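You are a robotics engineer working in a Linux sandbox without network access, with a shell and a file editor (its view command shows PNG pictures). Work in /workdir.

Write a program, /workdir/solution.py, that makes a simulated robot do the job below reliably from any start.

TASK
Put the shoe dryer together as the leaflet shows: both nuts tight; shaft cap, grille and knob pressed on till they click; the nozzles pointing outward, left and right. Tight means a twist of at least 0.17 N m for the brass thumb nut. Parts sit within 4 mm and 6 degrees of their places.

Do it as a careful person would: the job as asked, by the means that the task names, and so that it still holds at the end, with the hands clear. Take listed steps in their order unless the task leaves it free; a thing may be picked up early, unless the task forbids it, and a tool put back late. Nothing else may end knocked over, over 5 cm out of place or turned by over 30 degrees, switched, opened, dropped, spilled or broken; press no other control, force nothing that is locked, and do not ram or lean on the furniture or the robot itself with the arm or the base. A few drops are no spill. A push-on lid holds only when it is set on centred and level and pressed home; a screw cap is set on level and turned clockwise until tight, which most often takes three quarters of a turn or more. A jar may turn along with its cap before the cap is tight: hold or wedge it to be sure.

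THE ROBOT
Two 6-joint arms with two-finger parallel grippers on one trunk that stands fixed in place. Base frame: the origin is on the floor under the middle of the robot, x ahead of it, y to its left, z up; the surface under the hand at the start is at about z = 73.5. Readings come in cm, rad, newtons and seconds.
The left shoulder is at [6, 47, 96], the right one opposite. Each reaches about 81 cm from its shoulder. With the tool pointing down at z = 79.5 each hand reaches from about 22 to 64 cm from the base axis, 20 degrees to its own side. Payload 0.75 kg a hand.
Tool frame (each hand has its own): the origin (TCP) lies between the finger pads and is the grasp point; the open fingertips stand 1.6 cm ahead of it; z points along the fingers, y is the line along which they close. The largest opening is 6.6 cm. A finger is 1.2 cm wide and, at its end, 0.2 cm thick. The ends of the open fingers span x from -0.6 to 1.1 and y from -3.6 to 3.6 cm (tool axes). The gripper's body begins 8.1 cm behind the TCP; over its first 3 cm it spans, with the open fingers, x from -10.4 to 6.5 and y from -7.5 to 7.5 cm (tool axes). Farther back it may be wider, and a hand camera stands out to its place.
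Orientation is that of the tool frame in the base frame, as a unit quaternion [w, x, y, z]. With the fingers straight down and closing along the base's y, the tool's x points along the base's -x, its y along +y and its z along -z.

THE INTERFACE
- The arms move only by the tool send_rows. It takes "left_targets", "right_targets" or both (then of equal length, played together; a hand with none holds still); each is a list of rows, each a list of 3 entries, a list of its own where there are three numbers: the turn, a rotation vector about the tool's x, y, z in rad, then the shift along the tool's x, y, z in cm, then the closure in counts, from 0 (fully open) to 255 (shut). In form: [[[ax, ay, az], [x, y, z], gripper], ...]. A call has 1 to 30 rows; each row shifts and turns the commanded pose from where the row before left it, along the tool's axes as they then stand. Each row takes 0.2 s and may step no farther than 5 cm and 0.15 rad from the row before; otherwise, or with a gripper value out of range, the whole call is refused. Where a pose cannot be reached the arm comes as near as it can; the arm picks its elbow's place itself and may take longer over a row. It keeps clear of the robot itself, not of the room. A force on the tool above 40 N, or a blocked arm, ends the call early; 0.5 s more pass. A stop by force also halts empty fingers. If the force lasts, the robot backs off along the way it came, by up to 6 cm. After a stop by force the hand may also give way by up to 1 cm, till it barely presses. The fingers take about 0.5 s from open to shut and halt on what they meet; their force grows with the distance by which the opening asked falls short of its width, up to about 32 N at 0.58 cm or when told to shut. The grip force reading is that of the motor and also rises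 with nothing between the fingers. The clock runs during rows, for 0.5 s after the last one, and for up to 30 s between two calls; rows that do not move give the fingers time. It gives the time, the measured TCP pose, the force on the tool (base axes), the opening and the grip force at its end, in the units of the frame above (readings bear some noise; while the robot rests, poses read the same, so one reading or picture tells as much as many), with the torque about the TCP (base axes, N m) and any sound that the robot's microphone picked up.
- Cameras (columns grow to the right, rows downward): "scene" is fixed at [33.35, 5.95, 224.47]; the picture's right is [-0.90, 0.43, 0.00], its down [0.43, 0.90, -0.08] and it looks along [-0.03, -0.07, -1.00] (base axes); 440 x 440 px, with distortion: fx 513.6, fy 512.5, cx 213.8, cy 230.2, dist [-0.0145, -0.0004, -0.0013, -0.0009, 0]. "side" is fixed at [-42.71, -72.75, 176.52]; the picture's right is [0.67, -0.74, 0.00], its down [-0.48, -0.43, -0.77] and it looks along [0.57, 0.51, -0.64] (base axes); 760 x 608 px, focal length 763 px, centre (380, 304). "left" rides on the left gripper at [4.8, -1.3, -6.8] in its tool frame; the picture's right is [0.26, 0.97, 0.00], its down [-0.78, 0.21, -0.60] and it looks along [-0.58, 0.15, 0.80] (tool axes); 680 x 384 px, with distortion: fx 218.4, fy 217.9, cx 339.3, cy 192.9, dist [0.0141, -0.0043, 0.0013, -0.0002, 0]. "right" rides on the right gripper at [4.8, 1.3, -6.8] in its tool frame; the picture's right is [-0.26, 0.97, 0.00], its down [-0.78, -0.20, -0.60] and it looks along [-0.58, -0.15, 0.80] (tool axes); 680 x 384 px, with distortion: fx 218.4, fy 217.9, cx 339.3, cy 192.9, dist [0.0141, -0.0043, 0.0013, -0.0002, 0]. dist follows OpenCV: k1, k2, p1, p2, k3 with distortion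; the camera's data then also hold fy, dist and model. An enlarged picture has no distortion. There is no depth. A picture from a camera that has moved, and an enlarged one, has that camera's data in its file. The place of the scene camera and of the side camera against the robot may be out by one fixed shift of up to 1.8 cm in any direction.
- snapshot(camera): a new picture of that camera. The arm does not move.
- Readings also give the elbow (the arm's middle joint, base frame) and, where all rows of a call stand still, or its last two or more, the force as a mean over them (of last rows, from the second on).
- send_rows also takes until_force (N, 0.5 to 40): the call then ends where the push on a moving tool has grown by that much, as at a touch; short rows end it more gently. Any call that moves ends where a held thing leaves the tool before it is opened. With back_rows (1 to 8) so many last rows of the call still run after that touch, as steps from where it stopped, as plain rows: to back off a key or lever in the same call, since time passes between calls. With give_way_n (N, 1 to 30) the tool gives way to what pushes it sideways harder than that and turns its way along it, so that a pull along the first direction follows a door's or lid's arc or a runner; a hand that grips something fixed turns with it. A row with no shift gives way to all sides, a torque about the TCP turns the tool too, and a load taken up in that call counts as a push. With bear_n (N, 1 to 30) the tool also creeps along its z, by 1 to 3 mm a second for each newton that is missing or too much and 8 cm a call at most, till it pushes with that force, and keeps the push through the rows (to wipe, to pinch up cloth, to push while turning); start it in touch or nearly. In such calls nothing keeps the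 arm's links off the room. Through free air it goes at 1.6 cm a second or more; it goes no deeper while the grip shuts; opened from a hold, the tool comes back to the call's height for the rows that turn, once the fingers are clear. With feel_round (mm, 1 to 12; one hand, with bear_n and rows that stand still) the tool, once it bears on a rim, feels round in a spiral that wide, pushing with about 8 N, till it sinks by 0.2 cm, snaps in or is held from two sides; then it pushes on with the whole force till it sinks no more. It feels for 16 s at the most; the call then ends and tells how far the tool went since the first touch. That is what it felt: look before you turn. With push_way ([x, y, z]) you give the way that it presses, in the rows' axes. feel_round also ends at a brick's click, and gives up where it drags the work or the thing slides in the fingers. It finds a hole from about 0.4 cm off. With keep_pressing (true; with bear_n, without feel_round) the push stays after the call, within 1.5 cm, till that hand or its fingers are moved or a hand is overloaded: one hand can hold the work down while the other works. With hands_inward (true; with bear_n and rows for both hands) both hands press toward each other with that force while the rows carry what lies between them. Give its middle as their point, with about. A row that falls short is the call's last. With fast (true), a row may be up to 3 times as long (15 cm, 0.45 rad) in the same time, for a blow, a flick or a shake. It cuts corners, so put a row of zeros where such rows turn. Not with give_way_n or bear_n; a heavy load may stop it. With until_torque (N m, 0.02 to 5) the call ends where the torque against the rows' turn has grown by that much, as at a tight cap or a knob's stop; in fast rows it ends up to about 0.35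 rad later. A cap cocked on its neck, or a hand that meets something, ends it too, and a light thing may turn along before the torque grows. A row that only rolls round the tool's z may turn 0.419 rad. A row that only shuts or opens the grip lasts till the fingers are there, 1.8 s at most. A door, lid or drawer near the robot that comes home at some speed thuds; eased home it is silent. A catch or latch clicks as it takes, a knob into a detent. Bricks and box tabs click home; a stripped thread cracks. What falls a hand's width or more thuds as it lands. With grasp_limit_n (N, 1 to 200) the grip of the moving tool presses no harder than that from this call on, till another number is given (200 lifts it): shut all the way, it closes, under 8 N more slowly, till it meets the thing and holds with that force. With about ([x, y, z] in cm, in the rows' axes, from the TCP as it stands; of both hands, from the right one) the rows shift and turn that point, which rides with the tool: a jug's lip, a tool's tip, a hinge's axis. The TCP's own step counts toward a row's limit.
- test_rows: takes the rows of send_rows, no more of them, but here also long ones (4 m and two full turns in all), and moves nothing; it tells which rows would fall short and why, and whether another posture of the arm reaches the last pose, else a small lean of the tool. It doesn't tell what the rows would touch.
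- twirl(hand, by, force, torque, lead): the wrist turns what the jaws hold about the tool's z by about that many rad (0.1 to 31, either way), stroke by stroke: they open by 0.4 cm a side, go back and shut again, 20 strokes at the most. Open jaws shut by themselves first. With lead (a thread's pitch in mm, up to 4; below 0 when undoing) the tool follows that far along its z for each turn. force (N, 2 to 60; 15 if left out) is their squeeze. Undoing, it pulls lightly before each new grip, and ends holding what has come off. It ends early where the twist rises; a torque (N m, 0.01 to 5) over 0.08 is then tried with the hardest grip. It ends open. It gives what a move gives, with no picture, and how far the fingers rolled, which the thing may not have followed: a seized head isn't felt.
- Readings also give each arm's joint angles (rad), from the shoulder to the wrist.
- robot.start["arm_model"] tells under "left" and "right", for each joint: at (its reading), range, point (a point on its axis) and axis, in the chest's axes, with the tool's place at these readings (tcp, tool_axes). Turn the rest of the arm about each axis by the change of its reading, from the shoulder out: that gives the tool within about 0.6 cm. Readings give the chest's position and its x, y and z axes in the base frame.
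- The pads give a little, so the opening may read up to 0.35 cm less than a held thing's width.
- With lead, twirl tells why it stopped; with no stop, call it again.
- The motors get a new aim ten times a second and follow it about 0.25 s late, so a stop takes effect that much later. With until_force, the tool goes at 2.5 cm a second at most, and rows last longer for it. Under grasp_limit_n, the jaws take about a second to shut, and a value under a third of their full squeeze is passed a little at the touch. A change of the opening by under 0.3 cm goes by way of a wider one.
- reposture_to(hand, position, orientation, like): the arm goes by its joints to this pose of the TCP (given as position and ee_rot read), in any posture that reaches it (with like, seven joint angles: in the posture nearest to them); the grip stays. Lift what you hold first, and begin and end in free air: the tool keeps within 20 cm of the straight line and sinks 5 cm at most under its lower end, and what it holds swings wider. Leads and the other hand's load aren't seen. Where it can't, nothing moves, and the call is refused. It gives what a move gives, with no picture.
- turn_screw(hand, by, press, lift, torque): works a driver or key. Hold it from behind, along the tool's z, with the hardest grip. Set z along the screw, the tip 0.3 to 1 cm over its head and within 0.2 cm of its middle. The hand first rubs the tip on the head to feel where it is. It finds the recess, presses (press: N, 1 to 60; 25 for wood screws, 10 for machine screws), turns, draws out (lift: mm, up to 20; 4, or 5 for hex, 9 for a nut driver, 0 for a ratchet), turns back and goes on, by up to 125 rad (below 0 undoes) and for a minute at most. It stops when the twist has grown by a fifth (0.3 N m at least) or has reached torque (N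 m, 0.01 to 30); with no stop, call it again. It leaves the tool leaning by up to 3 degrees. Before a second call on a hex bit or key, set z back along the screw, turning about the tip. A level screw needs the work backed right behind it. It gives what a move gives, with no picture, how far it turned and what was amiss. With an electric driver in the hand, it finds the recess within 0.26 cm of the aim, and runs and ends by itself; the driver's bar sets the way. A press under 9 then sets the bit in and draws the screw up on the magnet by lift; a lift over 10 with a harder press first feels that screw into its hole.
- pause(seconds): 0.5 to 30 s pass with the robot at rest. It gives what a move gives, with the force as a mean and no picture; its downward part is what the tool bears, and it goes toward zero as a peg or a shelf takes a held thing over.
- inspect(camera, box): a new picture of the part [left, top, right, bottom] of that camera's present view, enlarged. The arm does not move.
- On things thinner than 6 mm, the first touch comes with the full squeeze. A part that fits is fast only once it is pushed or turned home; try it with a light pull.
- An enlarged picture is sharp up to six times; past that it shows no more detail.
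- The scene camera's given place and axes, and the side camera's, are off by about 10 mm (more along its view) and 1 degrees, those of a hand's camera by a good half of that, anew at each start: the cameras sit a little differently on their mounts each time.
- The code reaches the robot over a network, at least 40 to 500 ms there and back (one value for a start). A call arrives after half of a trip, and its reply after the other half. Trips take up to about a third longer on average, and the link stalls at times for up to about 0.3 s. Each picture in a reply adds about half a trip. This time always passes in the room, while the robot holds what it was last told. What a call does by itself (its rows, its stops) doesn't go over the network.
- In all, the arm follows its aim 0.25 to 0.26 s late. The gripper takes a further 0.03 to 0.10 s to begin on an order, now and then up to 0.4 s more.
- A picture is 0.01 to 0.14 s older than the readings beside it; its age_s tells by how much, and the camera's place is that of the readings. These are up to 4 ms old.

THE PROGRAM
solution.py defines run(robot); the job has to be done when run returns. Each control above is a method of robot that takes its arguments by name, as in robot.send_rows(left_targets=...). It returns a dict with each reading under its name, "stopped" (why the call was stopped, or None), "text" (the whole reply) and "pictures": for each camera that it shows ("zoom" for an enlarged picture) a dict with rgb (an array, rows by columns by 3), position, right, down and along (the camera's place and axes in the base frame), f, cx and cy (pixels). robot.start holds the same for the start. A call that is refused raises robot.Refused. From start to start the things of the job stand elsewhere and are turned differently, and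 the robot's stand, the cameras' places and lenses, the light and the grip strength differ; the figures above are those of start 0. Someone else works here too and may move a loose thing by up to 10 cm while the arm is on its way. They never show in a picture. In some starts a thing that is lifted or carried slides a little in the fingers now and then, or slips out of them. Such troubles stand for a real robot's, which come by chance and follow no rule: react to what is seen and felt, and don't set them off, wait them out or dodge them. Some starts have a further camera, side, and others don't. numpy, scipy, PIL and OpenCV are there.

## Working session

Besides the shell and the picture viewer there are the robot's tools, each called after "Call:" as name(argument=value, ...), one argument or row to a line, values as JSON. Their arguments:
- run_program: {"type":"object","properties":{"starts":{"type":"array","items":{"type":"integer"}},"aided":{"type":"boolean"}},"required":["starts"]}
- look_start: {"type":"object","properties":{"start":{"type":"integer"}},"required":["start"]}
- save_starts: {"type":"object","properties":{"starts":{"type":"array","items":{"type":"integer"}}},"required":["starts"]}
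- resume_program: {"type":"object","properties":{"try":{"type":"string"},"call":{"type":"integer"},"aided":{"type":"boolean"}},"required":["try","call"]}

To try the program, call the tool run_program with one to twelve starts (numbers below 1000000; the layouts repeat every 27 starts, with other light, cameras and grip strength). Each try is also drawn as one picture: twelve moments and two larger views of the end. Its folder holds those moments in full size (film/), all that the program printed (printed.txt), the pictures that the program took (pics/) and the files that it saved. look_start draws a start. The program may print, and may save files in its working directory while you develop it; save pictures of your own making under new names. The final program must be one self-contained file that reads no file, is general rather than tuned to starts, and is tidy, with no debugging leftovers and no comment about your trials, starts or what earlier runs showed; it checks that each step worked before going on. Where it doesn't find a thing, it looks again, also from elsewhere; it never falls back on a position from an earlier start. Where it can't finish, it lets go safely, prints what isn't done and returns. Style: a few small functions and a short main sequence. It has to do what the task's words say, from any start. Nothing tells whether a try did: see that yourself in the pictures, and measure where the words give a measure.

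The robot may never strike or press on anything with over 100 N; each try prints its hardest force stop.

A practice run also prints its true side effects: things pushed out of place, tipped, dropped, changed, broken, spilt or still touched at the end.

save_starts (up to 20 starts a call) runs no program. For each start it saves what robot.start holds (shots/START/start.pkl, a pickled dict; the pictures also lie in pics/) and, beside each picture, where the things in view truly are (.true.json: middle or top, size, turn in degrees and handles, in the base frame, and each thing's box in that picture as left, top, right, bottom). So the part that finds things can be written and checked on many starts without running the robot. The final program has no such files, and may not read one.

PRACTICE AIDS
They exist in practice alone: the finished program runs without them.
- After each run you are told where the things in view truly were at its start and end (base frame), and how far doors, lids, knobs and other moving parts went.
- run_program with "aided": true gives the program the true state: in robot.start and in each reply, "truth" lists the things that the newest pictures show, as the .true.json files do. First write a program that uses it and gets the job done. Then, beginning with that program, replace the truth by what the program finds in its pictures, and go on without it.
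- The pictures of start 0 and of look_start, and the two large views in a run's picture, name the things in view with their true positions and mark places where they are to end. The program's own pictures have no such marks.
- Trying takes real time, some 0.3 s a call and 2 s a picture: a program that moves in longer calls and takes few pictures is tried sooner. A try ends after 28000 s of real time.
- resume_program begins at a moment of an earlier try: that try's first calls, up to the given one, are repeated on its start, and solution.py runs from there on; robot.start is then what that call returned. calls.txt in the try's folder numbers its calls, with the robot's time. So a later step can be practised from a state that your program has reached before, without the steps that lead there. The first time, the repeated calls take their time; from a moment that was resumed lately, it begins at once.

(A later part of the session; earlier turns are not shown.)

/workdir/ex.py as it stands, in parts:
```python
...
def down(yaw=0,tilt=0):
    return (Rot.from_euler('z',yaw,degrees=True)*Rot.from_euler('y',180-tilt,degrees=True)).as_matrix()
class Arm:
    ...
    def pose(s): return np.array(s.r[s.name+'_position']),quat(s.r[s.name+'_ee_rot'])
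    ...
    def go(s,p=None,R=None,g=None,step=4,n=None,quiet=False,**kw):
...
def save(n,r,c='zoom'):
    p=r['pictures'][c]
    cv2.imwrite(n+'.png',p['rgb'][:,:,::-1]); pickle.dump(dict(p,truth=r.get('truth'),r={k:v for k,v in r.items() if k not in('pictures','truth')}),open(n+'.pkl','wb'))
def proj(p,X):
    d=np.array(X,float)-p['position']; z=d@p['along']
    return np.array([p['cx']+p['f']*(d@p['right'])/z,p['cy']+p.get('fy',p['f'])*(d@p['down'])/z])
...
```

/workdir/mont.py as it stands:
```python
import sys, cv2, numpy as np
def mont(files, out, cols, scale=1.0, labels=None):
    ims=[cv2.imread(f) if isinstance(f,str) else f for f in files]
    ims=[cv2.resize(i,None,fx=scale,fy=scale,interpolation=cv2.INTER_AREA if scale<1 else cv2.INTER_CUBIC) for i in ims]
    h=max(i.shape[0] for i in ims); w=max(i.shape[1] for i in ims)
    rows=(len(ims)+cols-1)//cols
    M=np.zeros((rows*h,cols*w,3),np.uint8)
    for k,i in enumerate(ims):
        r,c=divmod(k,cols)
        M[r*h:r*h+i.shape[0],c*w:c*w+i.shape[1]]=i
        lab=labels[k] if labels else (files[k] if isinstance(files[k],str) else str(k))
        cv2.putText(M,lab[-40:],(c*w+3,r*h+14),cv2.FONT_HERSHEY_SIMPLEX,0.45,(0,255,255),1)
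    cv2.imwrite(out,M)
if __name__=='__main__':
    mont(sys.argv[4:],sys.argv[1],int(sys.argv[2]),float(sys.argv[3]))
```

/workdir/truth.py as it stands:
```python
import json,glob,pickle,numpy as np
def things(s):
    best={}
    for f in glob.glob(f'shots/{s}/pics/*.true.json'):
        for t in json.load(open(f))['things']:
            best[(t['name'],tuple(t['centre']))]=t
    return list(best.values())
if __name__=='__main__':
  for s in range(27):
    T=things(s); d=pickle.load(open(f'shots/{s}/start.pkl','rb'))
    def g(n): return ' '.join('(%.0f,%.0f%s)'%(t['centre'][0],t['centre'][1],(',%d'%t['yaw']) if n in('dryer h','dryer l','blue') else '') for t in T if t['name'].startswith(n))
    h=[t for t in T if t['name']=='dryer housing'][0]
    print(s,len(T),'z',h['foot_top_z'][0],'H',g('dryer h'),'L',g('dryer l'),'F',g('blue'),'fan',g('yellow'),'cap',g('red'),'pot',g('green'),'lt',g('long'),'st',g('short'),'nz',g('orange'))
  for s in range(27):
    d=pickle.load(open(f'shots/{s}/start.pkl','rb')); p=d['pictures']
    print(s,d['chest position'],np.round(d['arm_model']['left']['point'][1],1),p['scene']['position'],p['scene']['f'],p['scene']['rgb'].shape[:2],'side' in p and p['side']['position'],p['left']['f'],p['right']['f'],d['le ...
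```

View /workdir/v/a.png

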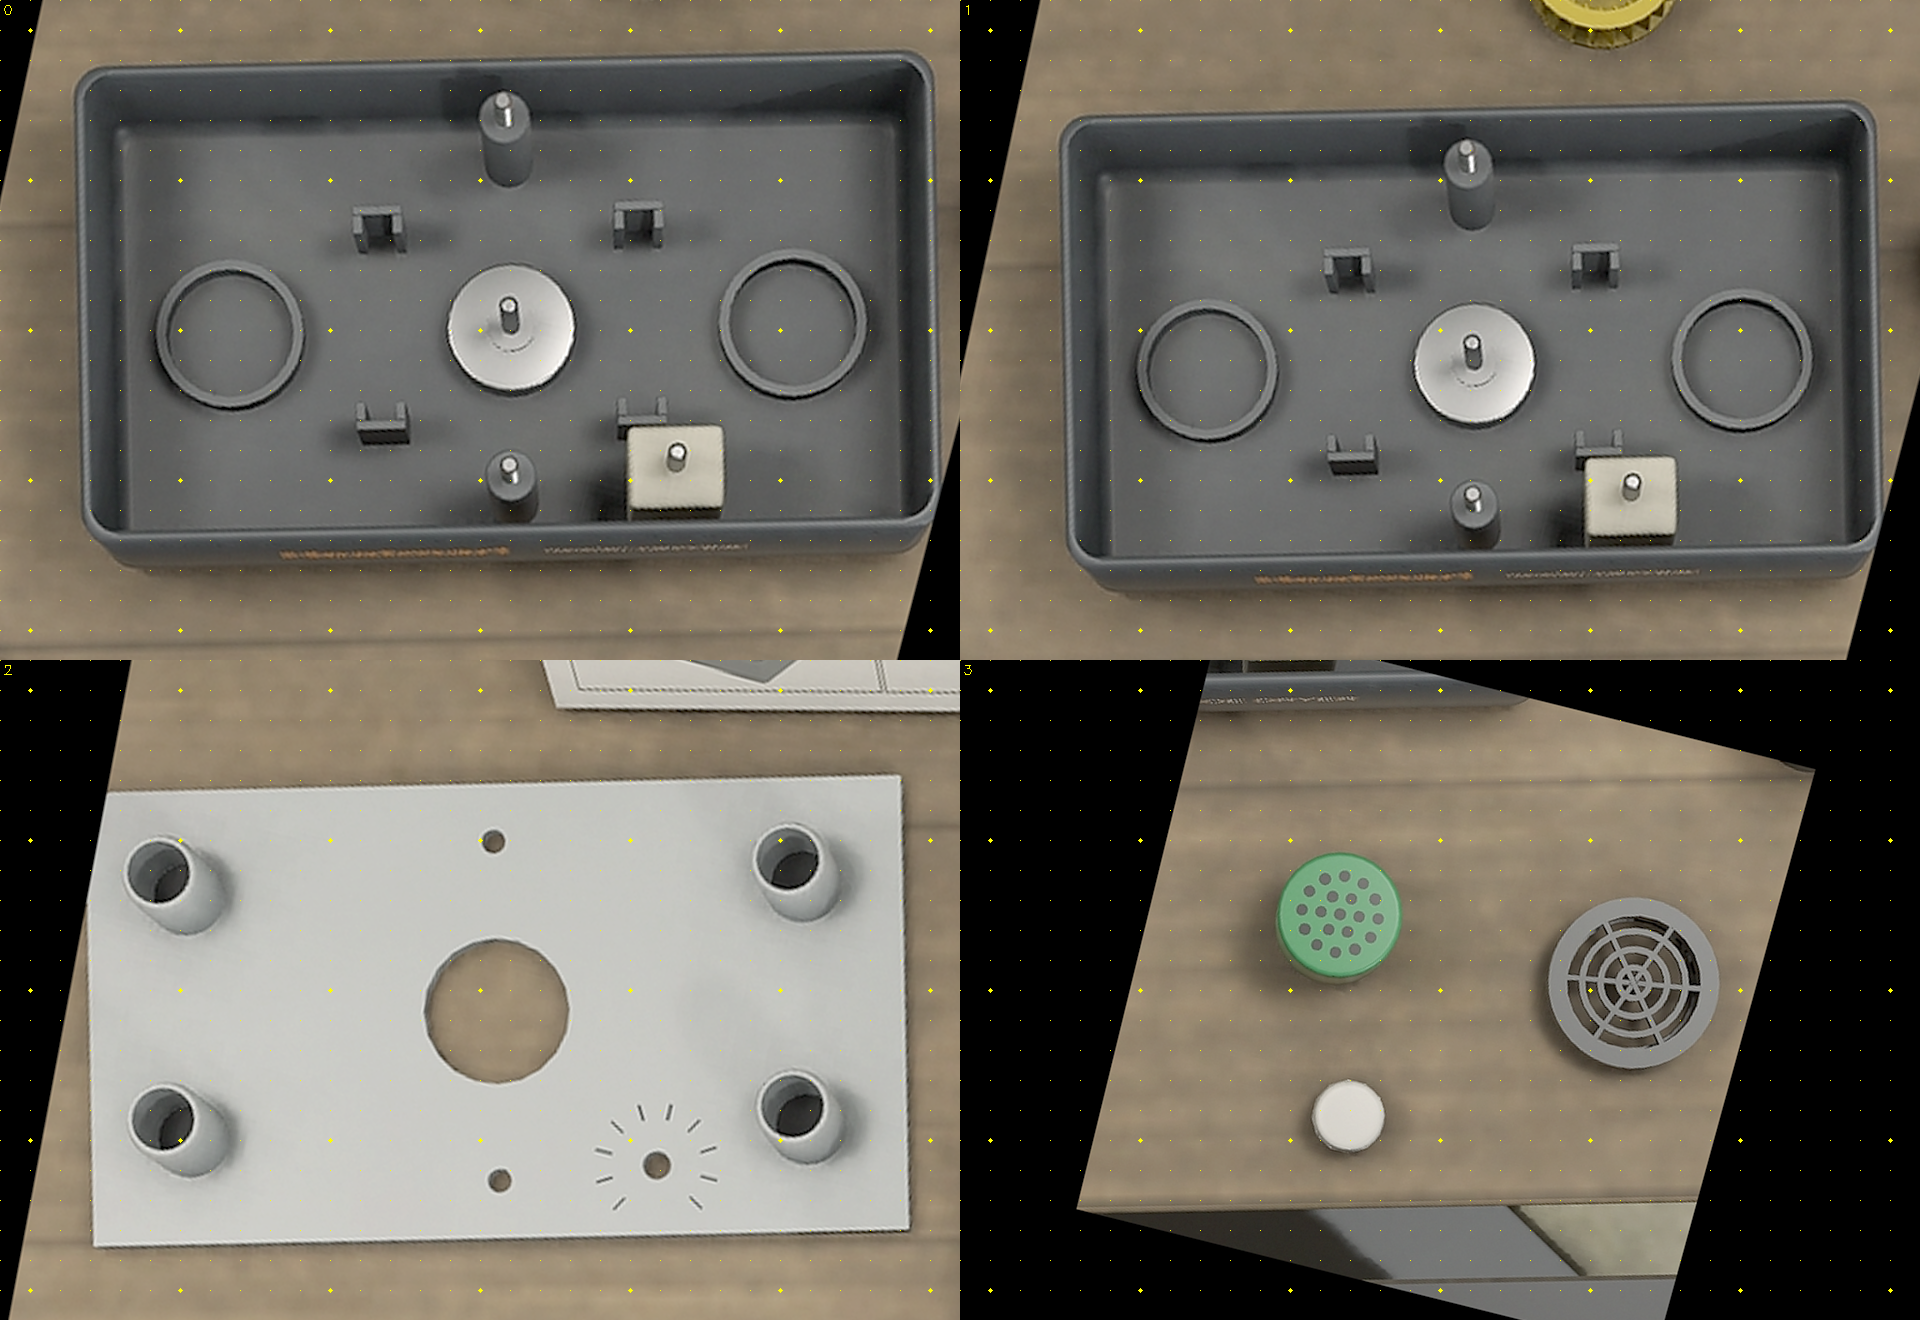

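```bash
cd /workdir; cat >> ex.py <<'EOF'
SH={'left':np.array([6,47,96.]),'right':np.array([6,-47,96.])}
def reach_ok(n,p,R): return np.linalg.norm(p-19.97*R[:,2]-SH[n])<59.8
def shot(A,name,X=None,rad=None):
    robot=A.robot
    if X is None: r=robot.inspect(camera=A.name,box=[0,0,680,384]); A.full=r['pictures']['zoom']
    else:
        p=A.full; u=proj(p,X); s=max(32,rad*p['f']/((np.array(X)-p['position'])@p['along'])); a=s*680/384
        if s>190: return
        u=np.clip(u,[a,s],[680-a,384-s])
        r=robot.inspect(camera=A.name,box=[int(round(b)) for b in (u[0]-a,u[1]-s,u[0]+a,u[1]+s)])
    r=dict(r); r.update({k:v for k,v in A.r.items() if k not in('pictures','truth','text')}); r['cmd']=(A.p,A.R); r['hand']=A.name; r['X']=X
    save(name,r)
def az(n,p): return np.degrees(np.arctan2(p[1]-SH[n][1],p[0]-SH[n][0]))
EOF
cat ex.py > solution.py; cat >> solution.py <<'EOF'
def run(robot):
    L=Arm(robot,'left');R=Arm(robot,'right'); T=robot.start['truth']
    H=np.array([t['centre'] for t in T if t['name']=='dryer housing'][0])
    print('H',[t for t in T if t['name']=='dryer housing'])
    rng=np.random.default_rng(1)
    park={'left':[20,60,110],'right':[20,-60,110]}
    for A in (L,R): A.go(park[A.name],down(0),quiet=True)
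    for A in (L,R):
        for g in (0,128,200):
            A.go(g=g,n=4,quiet=True); shot(A,'fing_%s_%d'%(A.name,g))
            p,Q=A.pose(); shot(A,'fingz_%s_%d'%(A.name,g),p+Q[:,2],3.2)
        A.g=0; k=0
        while k<22:
            p=H+[rng.uniform(-12,4),rng.uniform(-10,10),rng.uniform(15,24)]
            tilt=rng.choice([0,0,0,15,30]); rel=rng.uniform(-60,60) if tilt else rng.uniform(-110,110)
            Q=down(az(A.name,p)+rel,tilt)
            if not reach_ok(A.name,p,Q): continue
            cam=p+Q@[4.8,0,-6.8]; d=Q.T@(H-cam); d/=np.linalg.norm(d)
            if d@[-0.35,0,0.94]<0.88: continue
            A.go(p+[0,0,rng.choice([-1,2,2])],Q,quiet=True); A.go(p,quiet=True); A.go(quiet=True)
            shot(A,'h_%s_%02d'%(A.name,k)); k+=1
            if abs(H[0]-44)+abs(H[1]-6.5)<0.2 and k%2: shot(A,'hz_%s_%02d'%(A.name,k-1),H-[0,0,1],7.5)
        if abs(H[0]-44)+abs(H[1]-6.5)<0.2:
            parts={'left':dict(lid=(55.6,38.6,74,9),filter=(33.3,35.2,76.5,5),cap=(32.9,24,74.2,2),nut=(27,12.3,74,2),pot=(23.1,18.3,75.6,4),nut2=(39.5,31.5,74,2)),
               'right':dict(fan=(58,1.8,74.6,3.5),knob=(22.3,-0.9,74.3,2),grille=(26.8,-10.4,74,3.5),short=(35.9,-16.1,77.6,5.5),long=(30.3,-24.8,80.6,8),noz=(50,-42.2,77.1,5.5),noz2=(53.5,-25.6,77.1,5.5))}[A.name]
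            for n,(x,y,z,rad) in parts.items():
                X=np.array([x,y,z])
                for j,(rel,tilt) in enumerate([(0,0),(70,0),(-30,25),(30,45)] if n!='fan' else [(0,35),(30,45)]):
                    Q=down(az(A.name,X)+rel,tilt); p=X-Q[:,2]*8+Q[:,0]*1
                    zmin=84 if A is L or n in('knob','grille') else 92
                    if p[2]<zmin: p=p-Q[:,2]*(zmin-p[2])/-Q[2,2]
                    if not reach_ok(A.name,p,Q): continue
                    A.go(np.r_[A.p[:2],max(A.p[2],95)],quiet=True); A.go(np.r_[p[:2],max(p[2],95)],Q,quiet=True); A.go(p,quiet=True)
                    shot(A,'p_%s_%d'%(n,j)); shot(A,'pz_%s_%d'%(n,j),X,rad+0.8)
        A.go(A.p+[0,0,8],quiet=True); A.go(park[A.name],down(0),quiet=True)
EOF
```

```text
(no output)
```

Call:
run_program(
  starts=[2,5,9,7],
  aided=true,
)

```text
start 2: the program ran to its end; ended at 436 s after 472 calls; force stops 0; side effects: none; picture: runs/007_start2/film.png
truly, at the start (base frame, cm): dryer housing middle [44.0, 6.5, 77.5], turned -90.0 degrees; yellow fan wheel middle [58.0, 1.8, 74.6], turned -73.0 degrees; blue filter middle [34.5, 37.1, 76.5], turned -31.0 degrees; green charcoal pot middle [29.4, -0.1, 75.6], turned -158.0 degrees; blue filter middle [32.2, 33.3, 76.5], turned -31.0 degrees; green charcoal pot middle [23.1, 18.3, 75.6], turned 163.0 degrees; dryer lid middle [55.6, 38.6, 74.8], turned -89.0 degrees; long air tube middle [30.3, -24.8, 80.6], turned 1.0 degrees; orange nozzle middle [46.5, -11.9, 77.9], turned -145.0 degrees; long air tube middle [66.8, -11.3, 80.6], turned 71.0 degrees; orange nozzle middle [53.2, -16.5, 77.1], turned -80.0 degrees; short air tube middle [60.6, -19.4, 77.6], turned -15.0 degrees; orange nozzle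 middle [53.5, -25.6, 77.1], turned -64.0 degrees; short air tube middle [35.9, -16.1, 77.6], turned 123.0 degrees; orange nozzle middle [50.0, -42.2, 77.1], turned -108.0 degrees; red shaft cap middle [32.9, 24.0, 74.2], turned -63.0 degrees
truly, at the end (base frame, cm): dryer housing middle [44.0, 6.5, 77.5], turned -90.0 degrees; yellow fan wheel middle [58.0, 1.8, 74.6], turned -73.0 degrees; blue filter middle [34.5, 37.1, 76.5], turned -31.0 degrees; green charcoal pot middle [29.4, -0.1, 75.6], turned -158.0 degrees; blue filter middle [32.2, 33.3, 76.5], turned -31.0 degrees; green charcoal pot middle [23.1, 18.3, 75.6], turned 163.0 degrees; dryer lid middle [55.6, 38.6, 74.8], turned -89.0 degrees; long air tube middle [30.3, -24.8, 80.6], turned 1.0 degrees; orange nozzle middle [46.5, -11.9, 77.9], turned -145.0 degrees; long air tube middle [66.8, -11.3, 80.6], turned 71.0 degrees; orange nozzle middle [53.2, -16.5, 77.1], turned -80.0 degrees; short air tube middle [60.6, -19.4, 77.6], turned -15.0 degrees; orange nozzle middle [53.5, -25.6, 77.1], turned -64.0 degrees; short air tube middle [35.9, -16.1, 77.6], turned 123.0 degrees; orange nozzle middle [50.0, -42.2, 77.1], turned -108.0 degrees; red shaft cap middle [32.9, 24.0, 74.2], turned -63.0 degrees
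H [{'name': 'dryer housing', 'centre': [44.0, 6.5, 77.5], 'size': [27.0, 15.0, 8.0], 'yaw': -90.0, 'tilt': 0, 'foot_top_z': [73.5, 81.5]}]

start 5: the program ran to its end; ended at 273 s after 200 calls; force stops 0; side effects: none; picture: runs/007_start5/film.png
truly, at the start (base frame, cm): dryer housing middle [46.2, -1.8, 77.5], turned -86.0 degrees; yellow fan wheel middle [30.8, 4.6, 74.6], turned 13.0 degrees; blue filter middle [30.6, 28.6, 76.5], turned 1.0 degrees; green charcoal pot middle [34.7, 42.9, 75.6], turned 114.0 degrees; blue filter middle [30.7, 24.2, 76.5], turned 1.0 degrees; green charcoal pot middle [38.6, 17.0, 75.6], turned -168.0 degrees; dryer lid middle [50.5, 30.4, 74.8], turned 91.0 degrees; long air tube middle [31.1, -37.7, 80.6], turned 84.0 degrees; orange nozzle middle [57.7, -19.7, 77.9], turned 171.0 degrees; long air tube middle [43.3, -51.0, 80.6], turned -164.0 degrees; orange nozzle middle [42.2, -34.4, 77.1], turned -102.0 degrees; short air tube middle [30.9, -16.1, 77.6], turned 161.0 degrees; orange nozzle middle [43.7, -42.7, 77.1], turned 31.0 degrees; short air tube middle [31.9, -27.0, 77.6], turned 26.0 degrees; orange nozzle middle [54.4, -40.4, 77.9], turned 171.0 degrees; red shaft cap middle [58.7, 5.2, 74.2], turned 151.0 degrees
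truly, at the end (base frame, cm): dryer housing middle [46.2, -1.8, 77.5], turned -86.0 degrees; yellow fan wheel middle [30.8, 4.6, 74.6], turned 13.0 degrees; blue filter middle [30.6, 28.6, 76.5], turned 1.0 degrees; green charcoal pot middle [34.7, 42.9, 75.6], turned 114.0 degrees; blue filter middle [30.7, 24.2, 76.5], turned 1.0 degrees; green charcoal pot middle [38.6, 17.0, 75.6], turned -168.0 degrees; dryer lid middle [50.5, 30.4, 74.8], turned 91.0 degrees; long air tube middle [31.1, -37.7, 80.6], turned 84.0 degrees; orange nozzle middle [57.7, -19.7, 77.9], turned 171.0 degrees; long air tube middle [43.3, -51.0, 80.6], turned -164.0 degrees; orange nozzle middle [42.2, -34.4, 77.1], turned -102.0 degrees; short air tube middle [30.9, -16.1, 77.6], turned 161.0 degrees; orange nozzle middle [43.7, -42.7, 77.1], turned 31.0 degrees; short air tube middle [31.9, -27.0, 77.6], turned 26.0 degrees; orange nozzle middle [54.4, -40.4, 77.9], turned 171.0 degrees; red shaft cap middle [58.7, 5.2, 74.2], turned 151.0 degrees
H [{'name': 'dryer housing', 'centre': [46.2, -1.8, 77.5], 'size': [27.0, 15.0, 8.0], 'yaw': -86.0, 'tilt': 0, 'foot_top_z': [73.5, 81.5]}]

start 9: the program ran to its end; ended at 199 s after 200 calls; force stops 0; side effects: none; picture: runs/007_start9/film.png
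truly, at the start (base frame, cm): dryer housing middle [46.5, -4.7, 77.5], turned 92.0 degrees; yellow fan wheel middle [28.3, 0.7, 74.6], turned -73.0 degrees; blue filter middle [28.3, 37.9, 76.5], turned 11.0 degrees; green charcoal pot middle [24.1, -11.9, 75.6], turned 153.0 degrees; blue filter middle [29.1, 33.6, 76.5], turned 11.0 degrees; green charcoal pot middle [31.8, 25.7, 75.6], turned -125.0 degrees; dryer lid middle [44.8, 31.5, 74.8], turned -86.0 degrees; long air tube middle [57.4, -36.2, 80.6], turned -136.0 degrees; orange nozzle middle [37.6, -24.0, 77.1], turned -48.0 degrees; long air tube middle [50.7, -53.3, 80.6], turned 50.0 degrees; orange nozzle middle [33.8, -31.4, 77.1], turned -174.0 degrees; short air tube middle [50.2, -25.2, 77.6], turned 119.0 degrees; orange nozzle middle [43.5, -35.2, 77.9], turned -147.0 degrees; short air tube middle [27.8, -39.7, 77.6], turned -15.0 degrees; orange nozzle middle [58.1, -45.9, 75.0], turned -25.0 degrees; red shaft cap middle [26.4, 21.1, 74.2], turned -14.0 degrees
truly, at the end (base frame, cm): dryer housing middle [46.5, -4.7, 77.5], turned 92.0 degrees; yellow fan wheel middle [28.3, 0.7, 74.6], turned -73.0 degrees; blue filter middle [28.3, 37.9, 76.5], turned 11.0 degrees; green charcoal pot middle [24.1, -11.9, 75.6], turned 153.0 degrees; blue filter middle [29.1, 33.6, 76.5], turned 11.0 degrees; green charcoal pot middle [31.8, 25.7, 75.6], turned -125.0 degrees; dryer lid middle [44.8, 31.5, 74.8], turned -86.0 degrees; long air tube middle [57.4, -36.2, 80.6], turned -136.0 degrees; orange nozzle middle [37.6, -24.0, 77.1], turned -48.0 degrees; long air tube middle [50.7, -53.3, 80.6], turned 50.0 degrees; orange nozzle middle [33.8, -31.4, 77.1], turned -174.0 degrees; short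 air tube middle [50.2, -25.2, 77.6], turned 119.0 degrees; orange nozzle middle [43.5, -35.2, 77.9], turned -147.0 degrees; short air tube middle [27.8, -39.7, 77.6], turned -15.0 degrees; orange nozzle middle [58.1, -45.9, 75.0], turned -25.0 degrees; red shaft cap middle [26.4, 21.1, 74.2], turned -14.0 degrees
H [{'name': 'dryer housing', 'centre': [46.5, -4.7, 77.5], 'size': [27.0, 15.0, 8.0], 'yaw': 92.0, 'tilt': 0, 'foot_top_z': [73.5, 81.5]}]

start 7: the program ran to its end; ended at 214 s after 200 calls; force stops 0; side effects: none; picture: runs/007_start7/film.png
truly, at the start (base frame, cm): dryer housing middle [42.5, 1.0, 77.5], turned -79.0 degrees; yellow fan wheel middle [35.4, 23.2, 74.6], turned 174.0 degrees; blue filter middle [33.7, 43.5, 76.5], turned 11.0 degrees; green charcoal pot middle [34.0, 31.6, 75.6], turned -108.0 degrees; blue filter middle [34.6, 39.2, 76.5], turned 11.0 degrees; green charcoal pot middle [27.4, 26.6, 75.6], turned -81.0 degrees; dryer lid middle [49.8, 36.3, 74.8], turned 93.0 degrees; long air tube middle [36.4, -23.9, 80.6], turned -15.0 degrees; orange nozzle middle [59.2, -16.3, 77.1], turned 59.0 degrees; long air tube middle [27.4, -26.9, 80.6], turned -169.0 degrees; orange nozzle middle [69.9, -16.5, 77.1], turned 154.0 degrees; short air tube middle [68.6, -24.7, 77.6], turned -23.0 degrees; orange nozzle middle [44.5, -35.1, 77.9], turned -13.0 degrees; short air tube middle [58.5, 0.4, 77.6], turned 128.0 degrees; orange nozzle middle [63.6, -37.2, 77.1], turned 146.0 degrees; red shaft cap middle [49.0, -21.2, 74.2], turned 5.0 degrees
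truly, at the end (base frame, cm): dryer housing middle [42.5, 1.0, 77.5], turned -79.0 degrees; yellow fan wheel middle [35.4, 23.2, 74.6], turned 174.0 degrees; blue filter middle [33.7, 43.5, 76.5], turned 11.0 degrees; green charcoal pot middle [34.0, 31.6, 75.6], turned -108.0 degrees; blue filter middle [34.6, 39.2, 76.5], turned 11.0 degrees; green charcoal pot middle [27.4, 26.6, 75.6], turned -81.0 degrees; dryer lid middle [49.8, 36.3, 74.8], turned 93.0 degrees; long air tube middle [36.4, -23.9, 80.6], turned -15.0 degrees; orange nozzle middle [59.2, -16.3, 77.1], turned 59.0 degrees; long air tube middle [27.4, -26.9, 80.6], turned -169.0 degrees; orange nozzle middle [69.9, -16.5, 77.1], turned 154.0 degrees; short air tube middle [68.6, -24.7, 77.6], turned -23.0 degrees; orange nozzle middle [44.5, -35.1, 77.9], turned -13.0 degrees; short air tube middle [58.5, 0.4, 77.6], turned 128.0 degrees; orange nozzle middle [63.6, -37.2, 77.1], turned 146.0 degrees; red shaft cap middle [49.0, -21.2, 74.2], turned 5.0 degrees
H [{'name': 'dryer housing', 'centre': [42.5, 1.0, 77.5], 'size': [27.0, 15.0, 8.0], 'yaw': -79.0, 'tilt': 0, 'foot_top_z': [73.5, 81.5]}]
```

```bash
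cd /workdir; ls -d runs/*; for d in runs/00[7-9]* runs/010*; do stat -c '%y' $d/fing_left_0.png $d/printed.txt; done; cd runs/007_start2;  python3 ../../mont.py ../../v/a.png 4 0.7 pz_{cap,nut,knob,grille,pot}_*.png pz_fan*.png
```

```text
runs/003_start2
runs/004_start2
runs/005_start2
runs/006_start2
runs/007_start2
runs/007_start5
runs/007_start7
runs/007_start9
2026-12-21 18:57:31.602914899 +0000
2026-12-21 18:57:28.178914899 +0000
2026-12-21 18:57:32.346914899 +0000
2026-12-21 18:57:28.574914899 +0000
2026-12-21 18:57:31.766914899 +0000
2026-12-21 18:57:28.146914899 +0000
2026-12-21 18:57:31.914914899 +0000
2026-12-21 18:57:28.154914899 +0000stat: cannot statx 'runs/010*/fing_left_0.png': No such file or directory
stat: cannot statx 'runs/010*/printed.txt': No such file or directory
```

View /workdir/v/a.png

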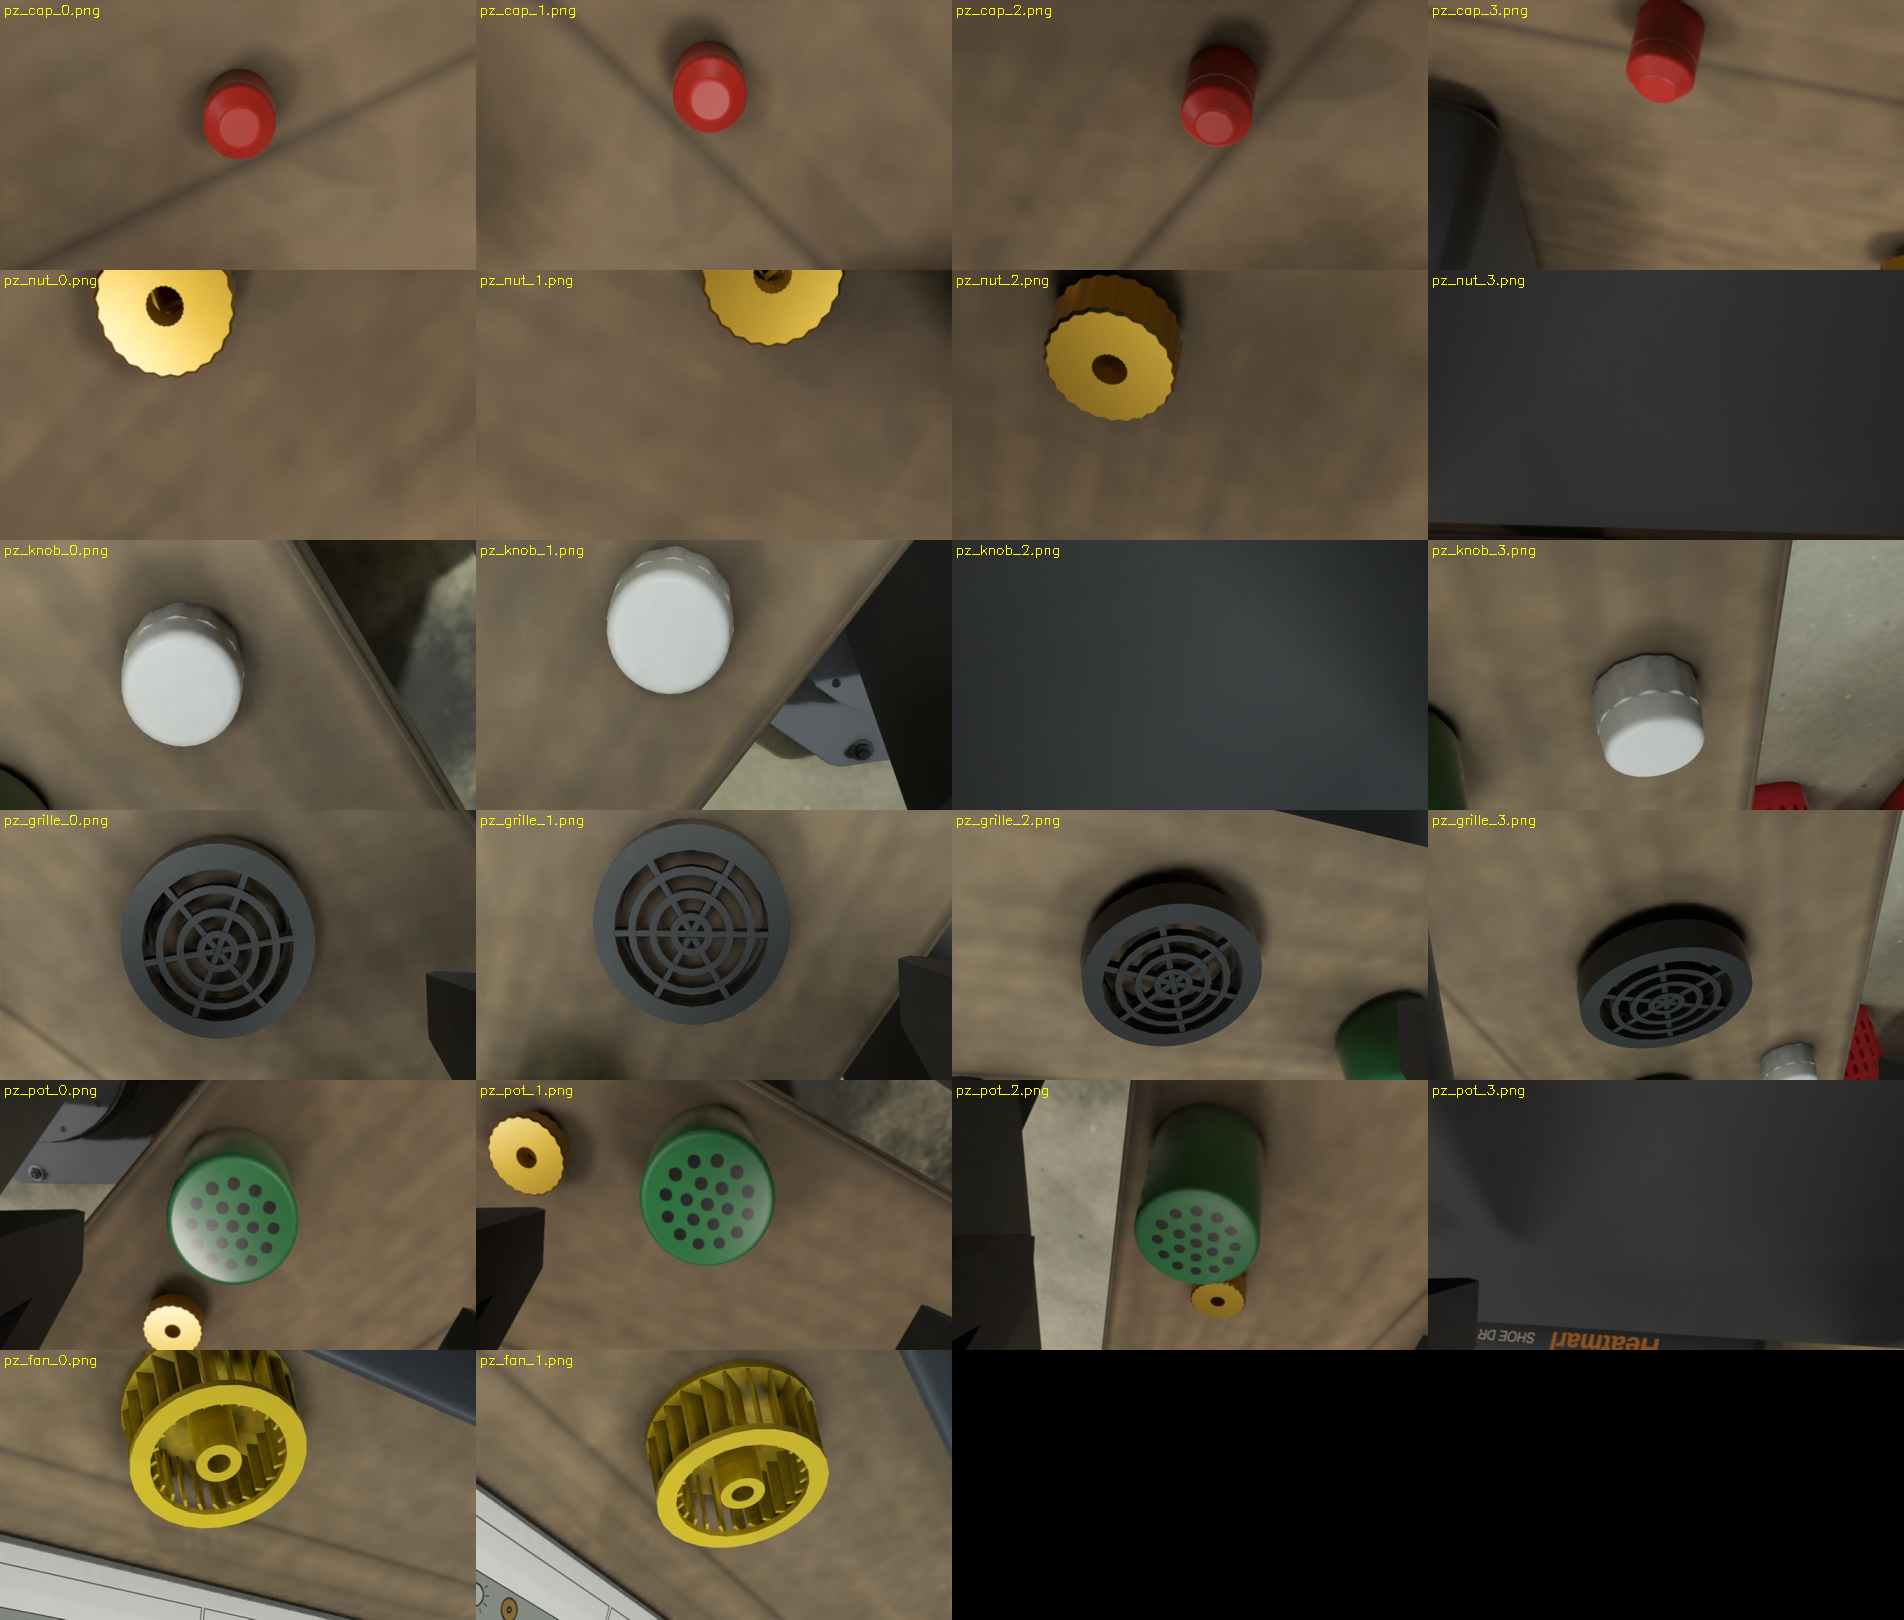

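```bash
cd /workdir; python3 -c "
from truth import *
from ex import *
for s in range(27):
    for t in things(s):
        if t['tilt']>2: print(s,t)
print([ (s,sum(t['centre'][2]>77.5 for t in things(s) if 'noz' in t['name'])) for s in range(27)])
for n in ['p_nut_2','p_nut_3','p_pot_0','p_pot_3','p_nut2_0','p_knob_2','p_knob_3']:
    p=pickle.load(open('runs/007_start2/'+n+'.pkl','rb')); r=p['r']; h=r['hand']
    print(n,r['cmd'][0],r[h+'_position'],r[h+'_joint angles'],r['stopped'],[k for k in r if 'short' in k])
"; cd runs/007_start2;  python3 ../../mont.py ../../v/a.png 4 0.7 pz_{filter,short,noz,noz2}_*.png hz_left_0[0246].png fingz_left*
```

```text
1 {'name': 'orange nozzle', 'centre': [46.9, -64.5, 75.0], 'size': [6.2, 3.4, 7.3], 'yaw': -57.0, 'tilt': 102, 'foot_top_z': [72.6, 77.5]}
2 {'name': 'orange nozzle', 'centre': [46.5, -11.9, 77.9], 'size': [6.2, 3.4, 7.3], 'yaw': -145.0, 'tilt': 17, 'foot_top_z': [73.4, 82.4], 'box': [-6, 32, 11, 68]}
9 {'name': 'orange nozzle', 'centre': [58.1, -45.9, 75.0], 'size': [6.2, 3.4, 7.3], 'yaw': -25.0, 'tilt': 102, 'foot_top_z': [72.6, 77.5]}
13 {'name': 'orange nozzle', 'centre': [57.4, -15.9, 75.0], 'size': [6.2, 3.4, 7.3], 'yaw': 49.0, 'tilt': 102, 'foot_top_z': [72.6, 77.5], 'box': [101, 157, 151, 174]}
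13 {'name': 'orange nozzle', 'centre': [35.5, -35.3, 75.8], 'size': [6.2, 3.4, 7.3], 'yaw': -79.0, 'tilt': 155, 'foot_top_z': [71.0, 80.6]}
14 {'name': 'orange nozzle', 'centre': [65.5, -39.6, 75.4], 'size': [6.2, 3.4, 7.3], 'yaw': -22.0, 'tilt': 118, 'foot_top_z': [71.9, 79.0]}
16 {'name': 'orange nozzle', 'centre': [64.6, -23.4, 75.0], 'size': [6.2, 3.4, 7.3], 'yaw': -64.0, 'tilt': 102, 'foot_top_z': [72.6, 77.5], 'box': [-7, 57, 21, 101]}
19 {'name': 'orange nozzle', 'centre': [53.0, -17.9, 75.0], 'size': [6.2, 3.4, 7.3], 'yaw': -11.0, 'tilt': 102, 'foot_top_z': [72.6, 77.5], 'box': [128, 158, 185, 187]}
25 {'name': 'orange nozzle', 'centre': [68.3, -38.1, 75.0], 'size': [6.2, 3.4, 7.3], 'yaw': 24.0, 'tilt': 102, 'foot_top_z': [72.6, 77.5]}
26 {'name': 'orange nozzle', 'centre': [37.7, -48.7, 75.0], 'size': [6.2, 3.4, 7.3], 'yaw': -109.0, 'tilt': 102, 'foot_top_z': [72.6, 77.5]}
[(0, 1), (1, 1), (2, 1), (3, 2), (4, 0), (5, 2), (6, 1), (7, 1), (8, 3), (9, 1), (10, 0), (11, 0), (12, 2), (13, 0), (14, 0), (15, 0), (16, 0), (17, 1), (18, 2), (19, 2), (20, 1), (21, 1), (22, 0), (23, 1), (24, 2), (25, 0), (26, 1)]
p_nut_2 [26.88 18.07 84.  ] [27.06, 18.05, 84.91] [0.777, 0.099, 0.0, 2.311, 0.677, 0.485, -1.363] None []
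p_nut_3 [17.  17.8 84. ] [17.12, 17.84, 85.73] [1.639, 0.051, 0.0, 2.581, -1.475, 0.717, 2.417] None []
p_pot_0 [22.59 19.16 84.  ] [22.83, 19.12, 86.09] [1.031, 0.105, 0.0, 2.161, -0.009, 0.855, -0.007] None []
p_pot_3 [14.53 23.09 84.  ] [14.86, 23.18, 85.86] [1.791, -0.08, 0.0, 2.754, -1.401, 0.78, 2.496] None []
p_nut2_0 [38.59 31.92 84.  ] [39.06, 31.93, 85.92] [0.428, 0.209, 0.0, 2.014, 0.0, 0.897, -0.017] None []
p_knob_2 [18.02 -4.56 84.  ] [18.15, -4.46, 85.54] [1.424, 0.295, 0.0, 1.981, -0.552, 0.585, 1.136] None []
p_knob_3 [ 24.33 -11.83  84.  ] [24.56, -11.53, 85.7] [0.794, 0.222, 0.0, 2.293, 1.449, 0.627, -2.224] None []Traceback (most recent call last):
  File "/workdir/runs/007_start2/../../mont.py", line 15, in <module>
    mont(sys.argv[4:],sys.argv[1],int(sys.argv[2]),float(sys.argv[3]))
    ~~~~^^^^^^^^^^^^^^^^^^^^^^^^^^^^^^^^^^^^^^^^^^^^^^^^^^^^^^^^^^^^^^
  File "/workdir/runs/007_start2/../../mont.py", line 4, in mont
    ims=[cv2.resize(i,None,fx=scale,fy=scale,interpolation=cv2.INTER_AREA if scale<1 else cv2.INTER_CUBIC) for i in ims]
         ~~~~~~~~~~^^^^^^^^^^^^^^^^^^^^^^^^^^^^^^^^^^^^^^^^^^^^^^^^^^^^^^^^^^^^^^^^^^^^^^^^^^^^^^^^^^^^^^^
cv2.error: OpenCV(4.12.0) /io/opencv/modules/imgproc/src/resize.cpp:4208: error: (-215:Assertion failed) !ssize.empty() in function 'resize'
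```

View /workdir/v/a.png

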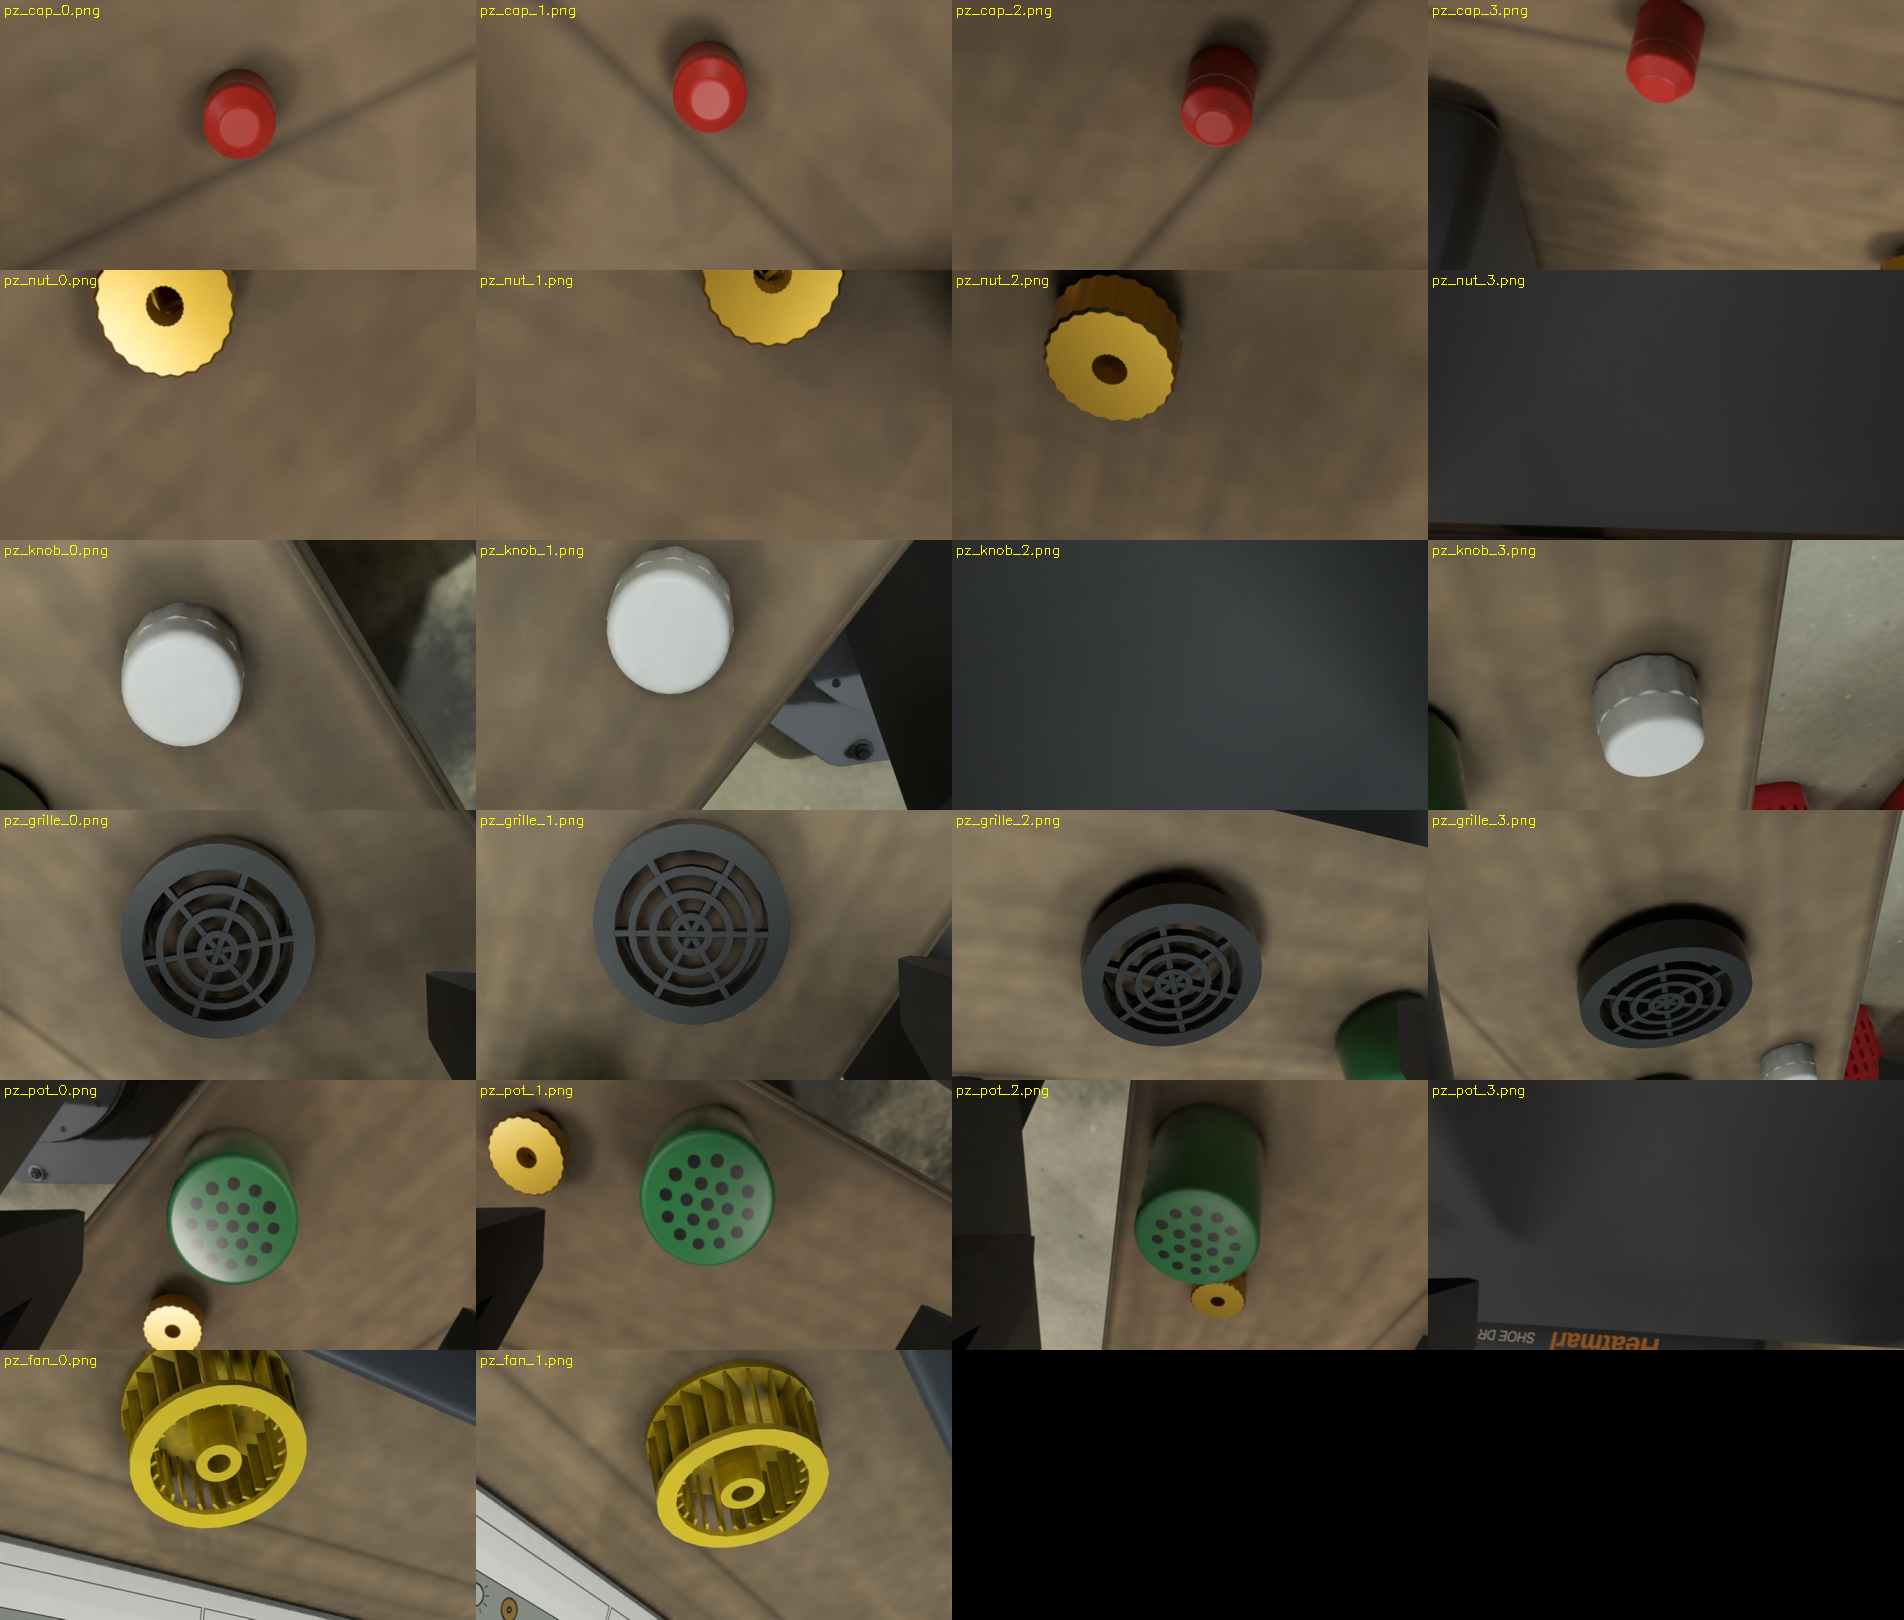

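```bash
cd /workdir; rm v/a.png; cd runs/007_start2;  python3 ../../mont.py ../../v/a.png 4 0.7 $(ls pz_{filter,short,noz,noz2}_*.png hz_left_0[0246].png fingz_left*png 2>/dev/null)
```

```text
(no output)
```

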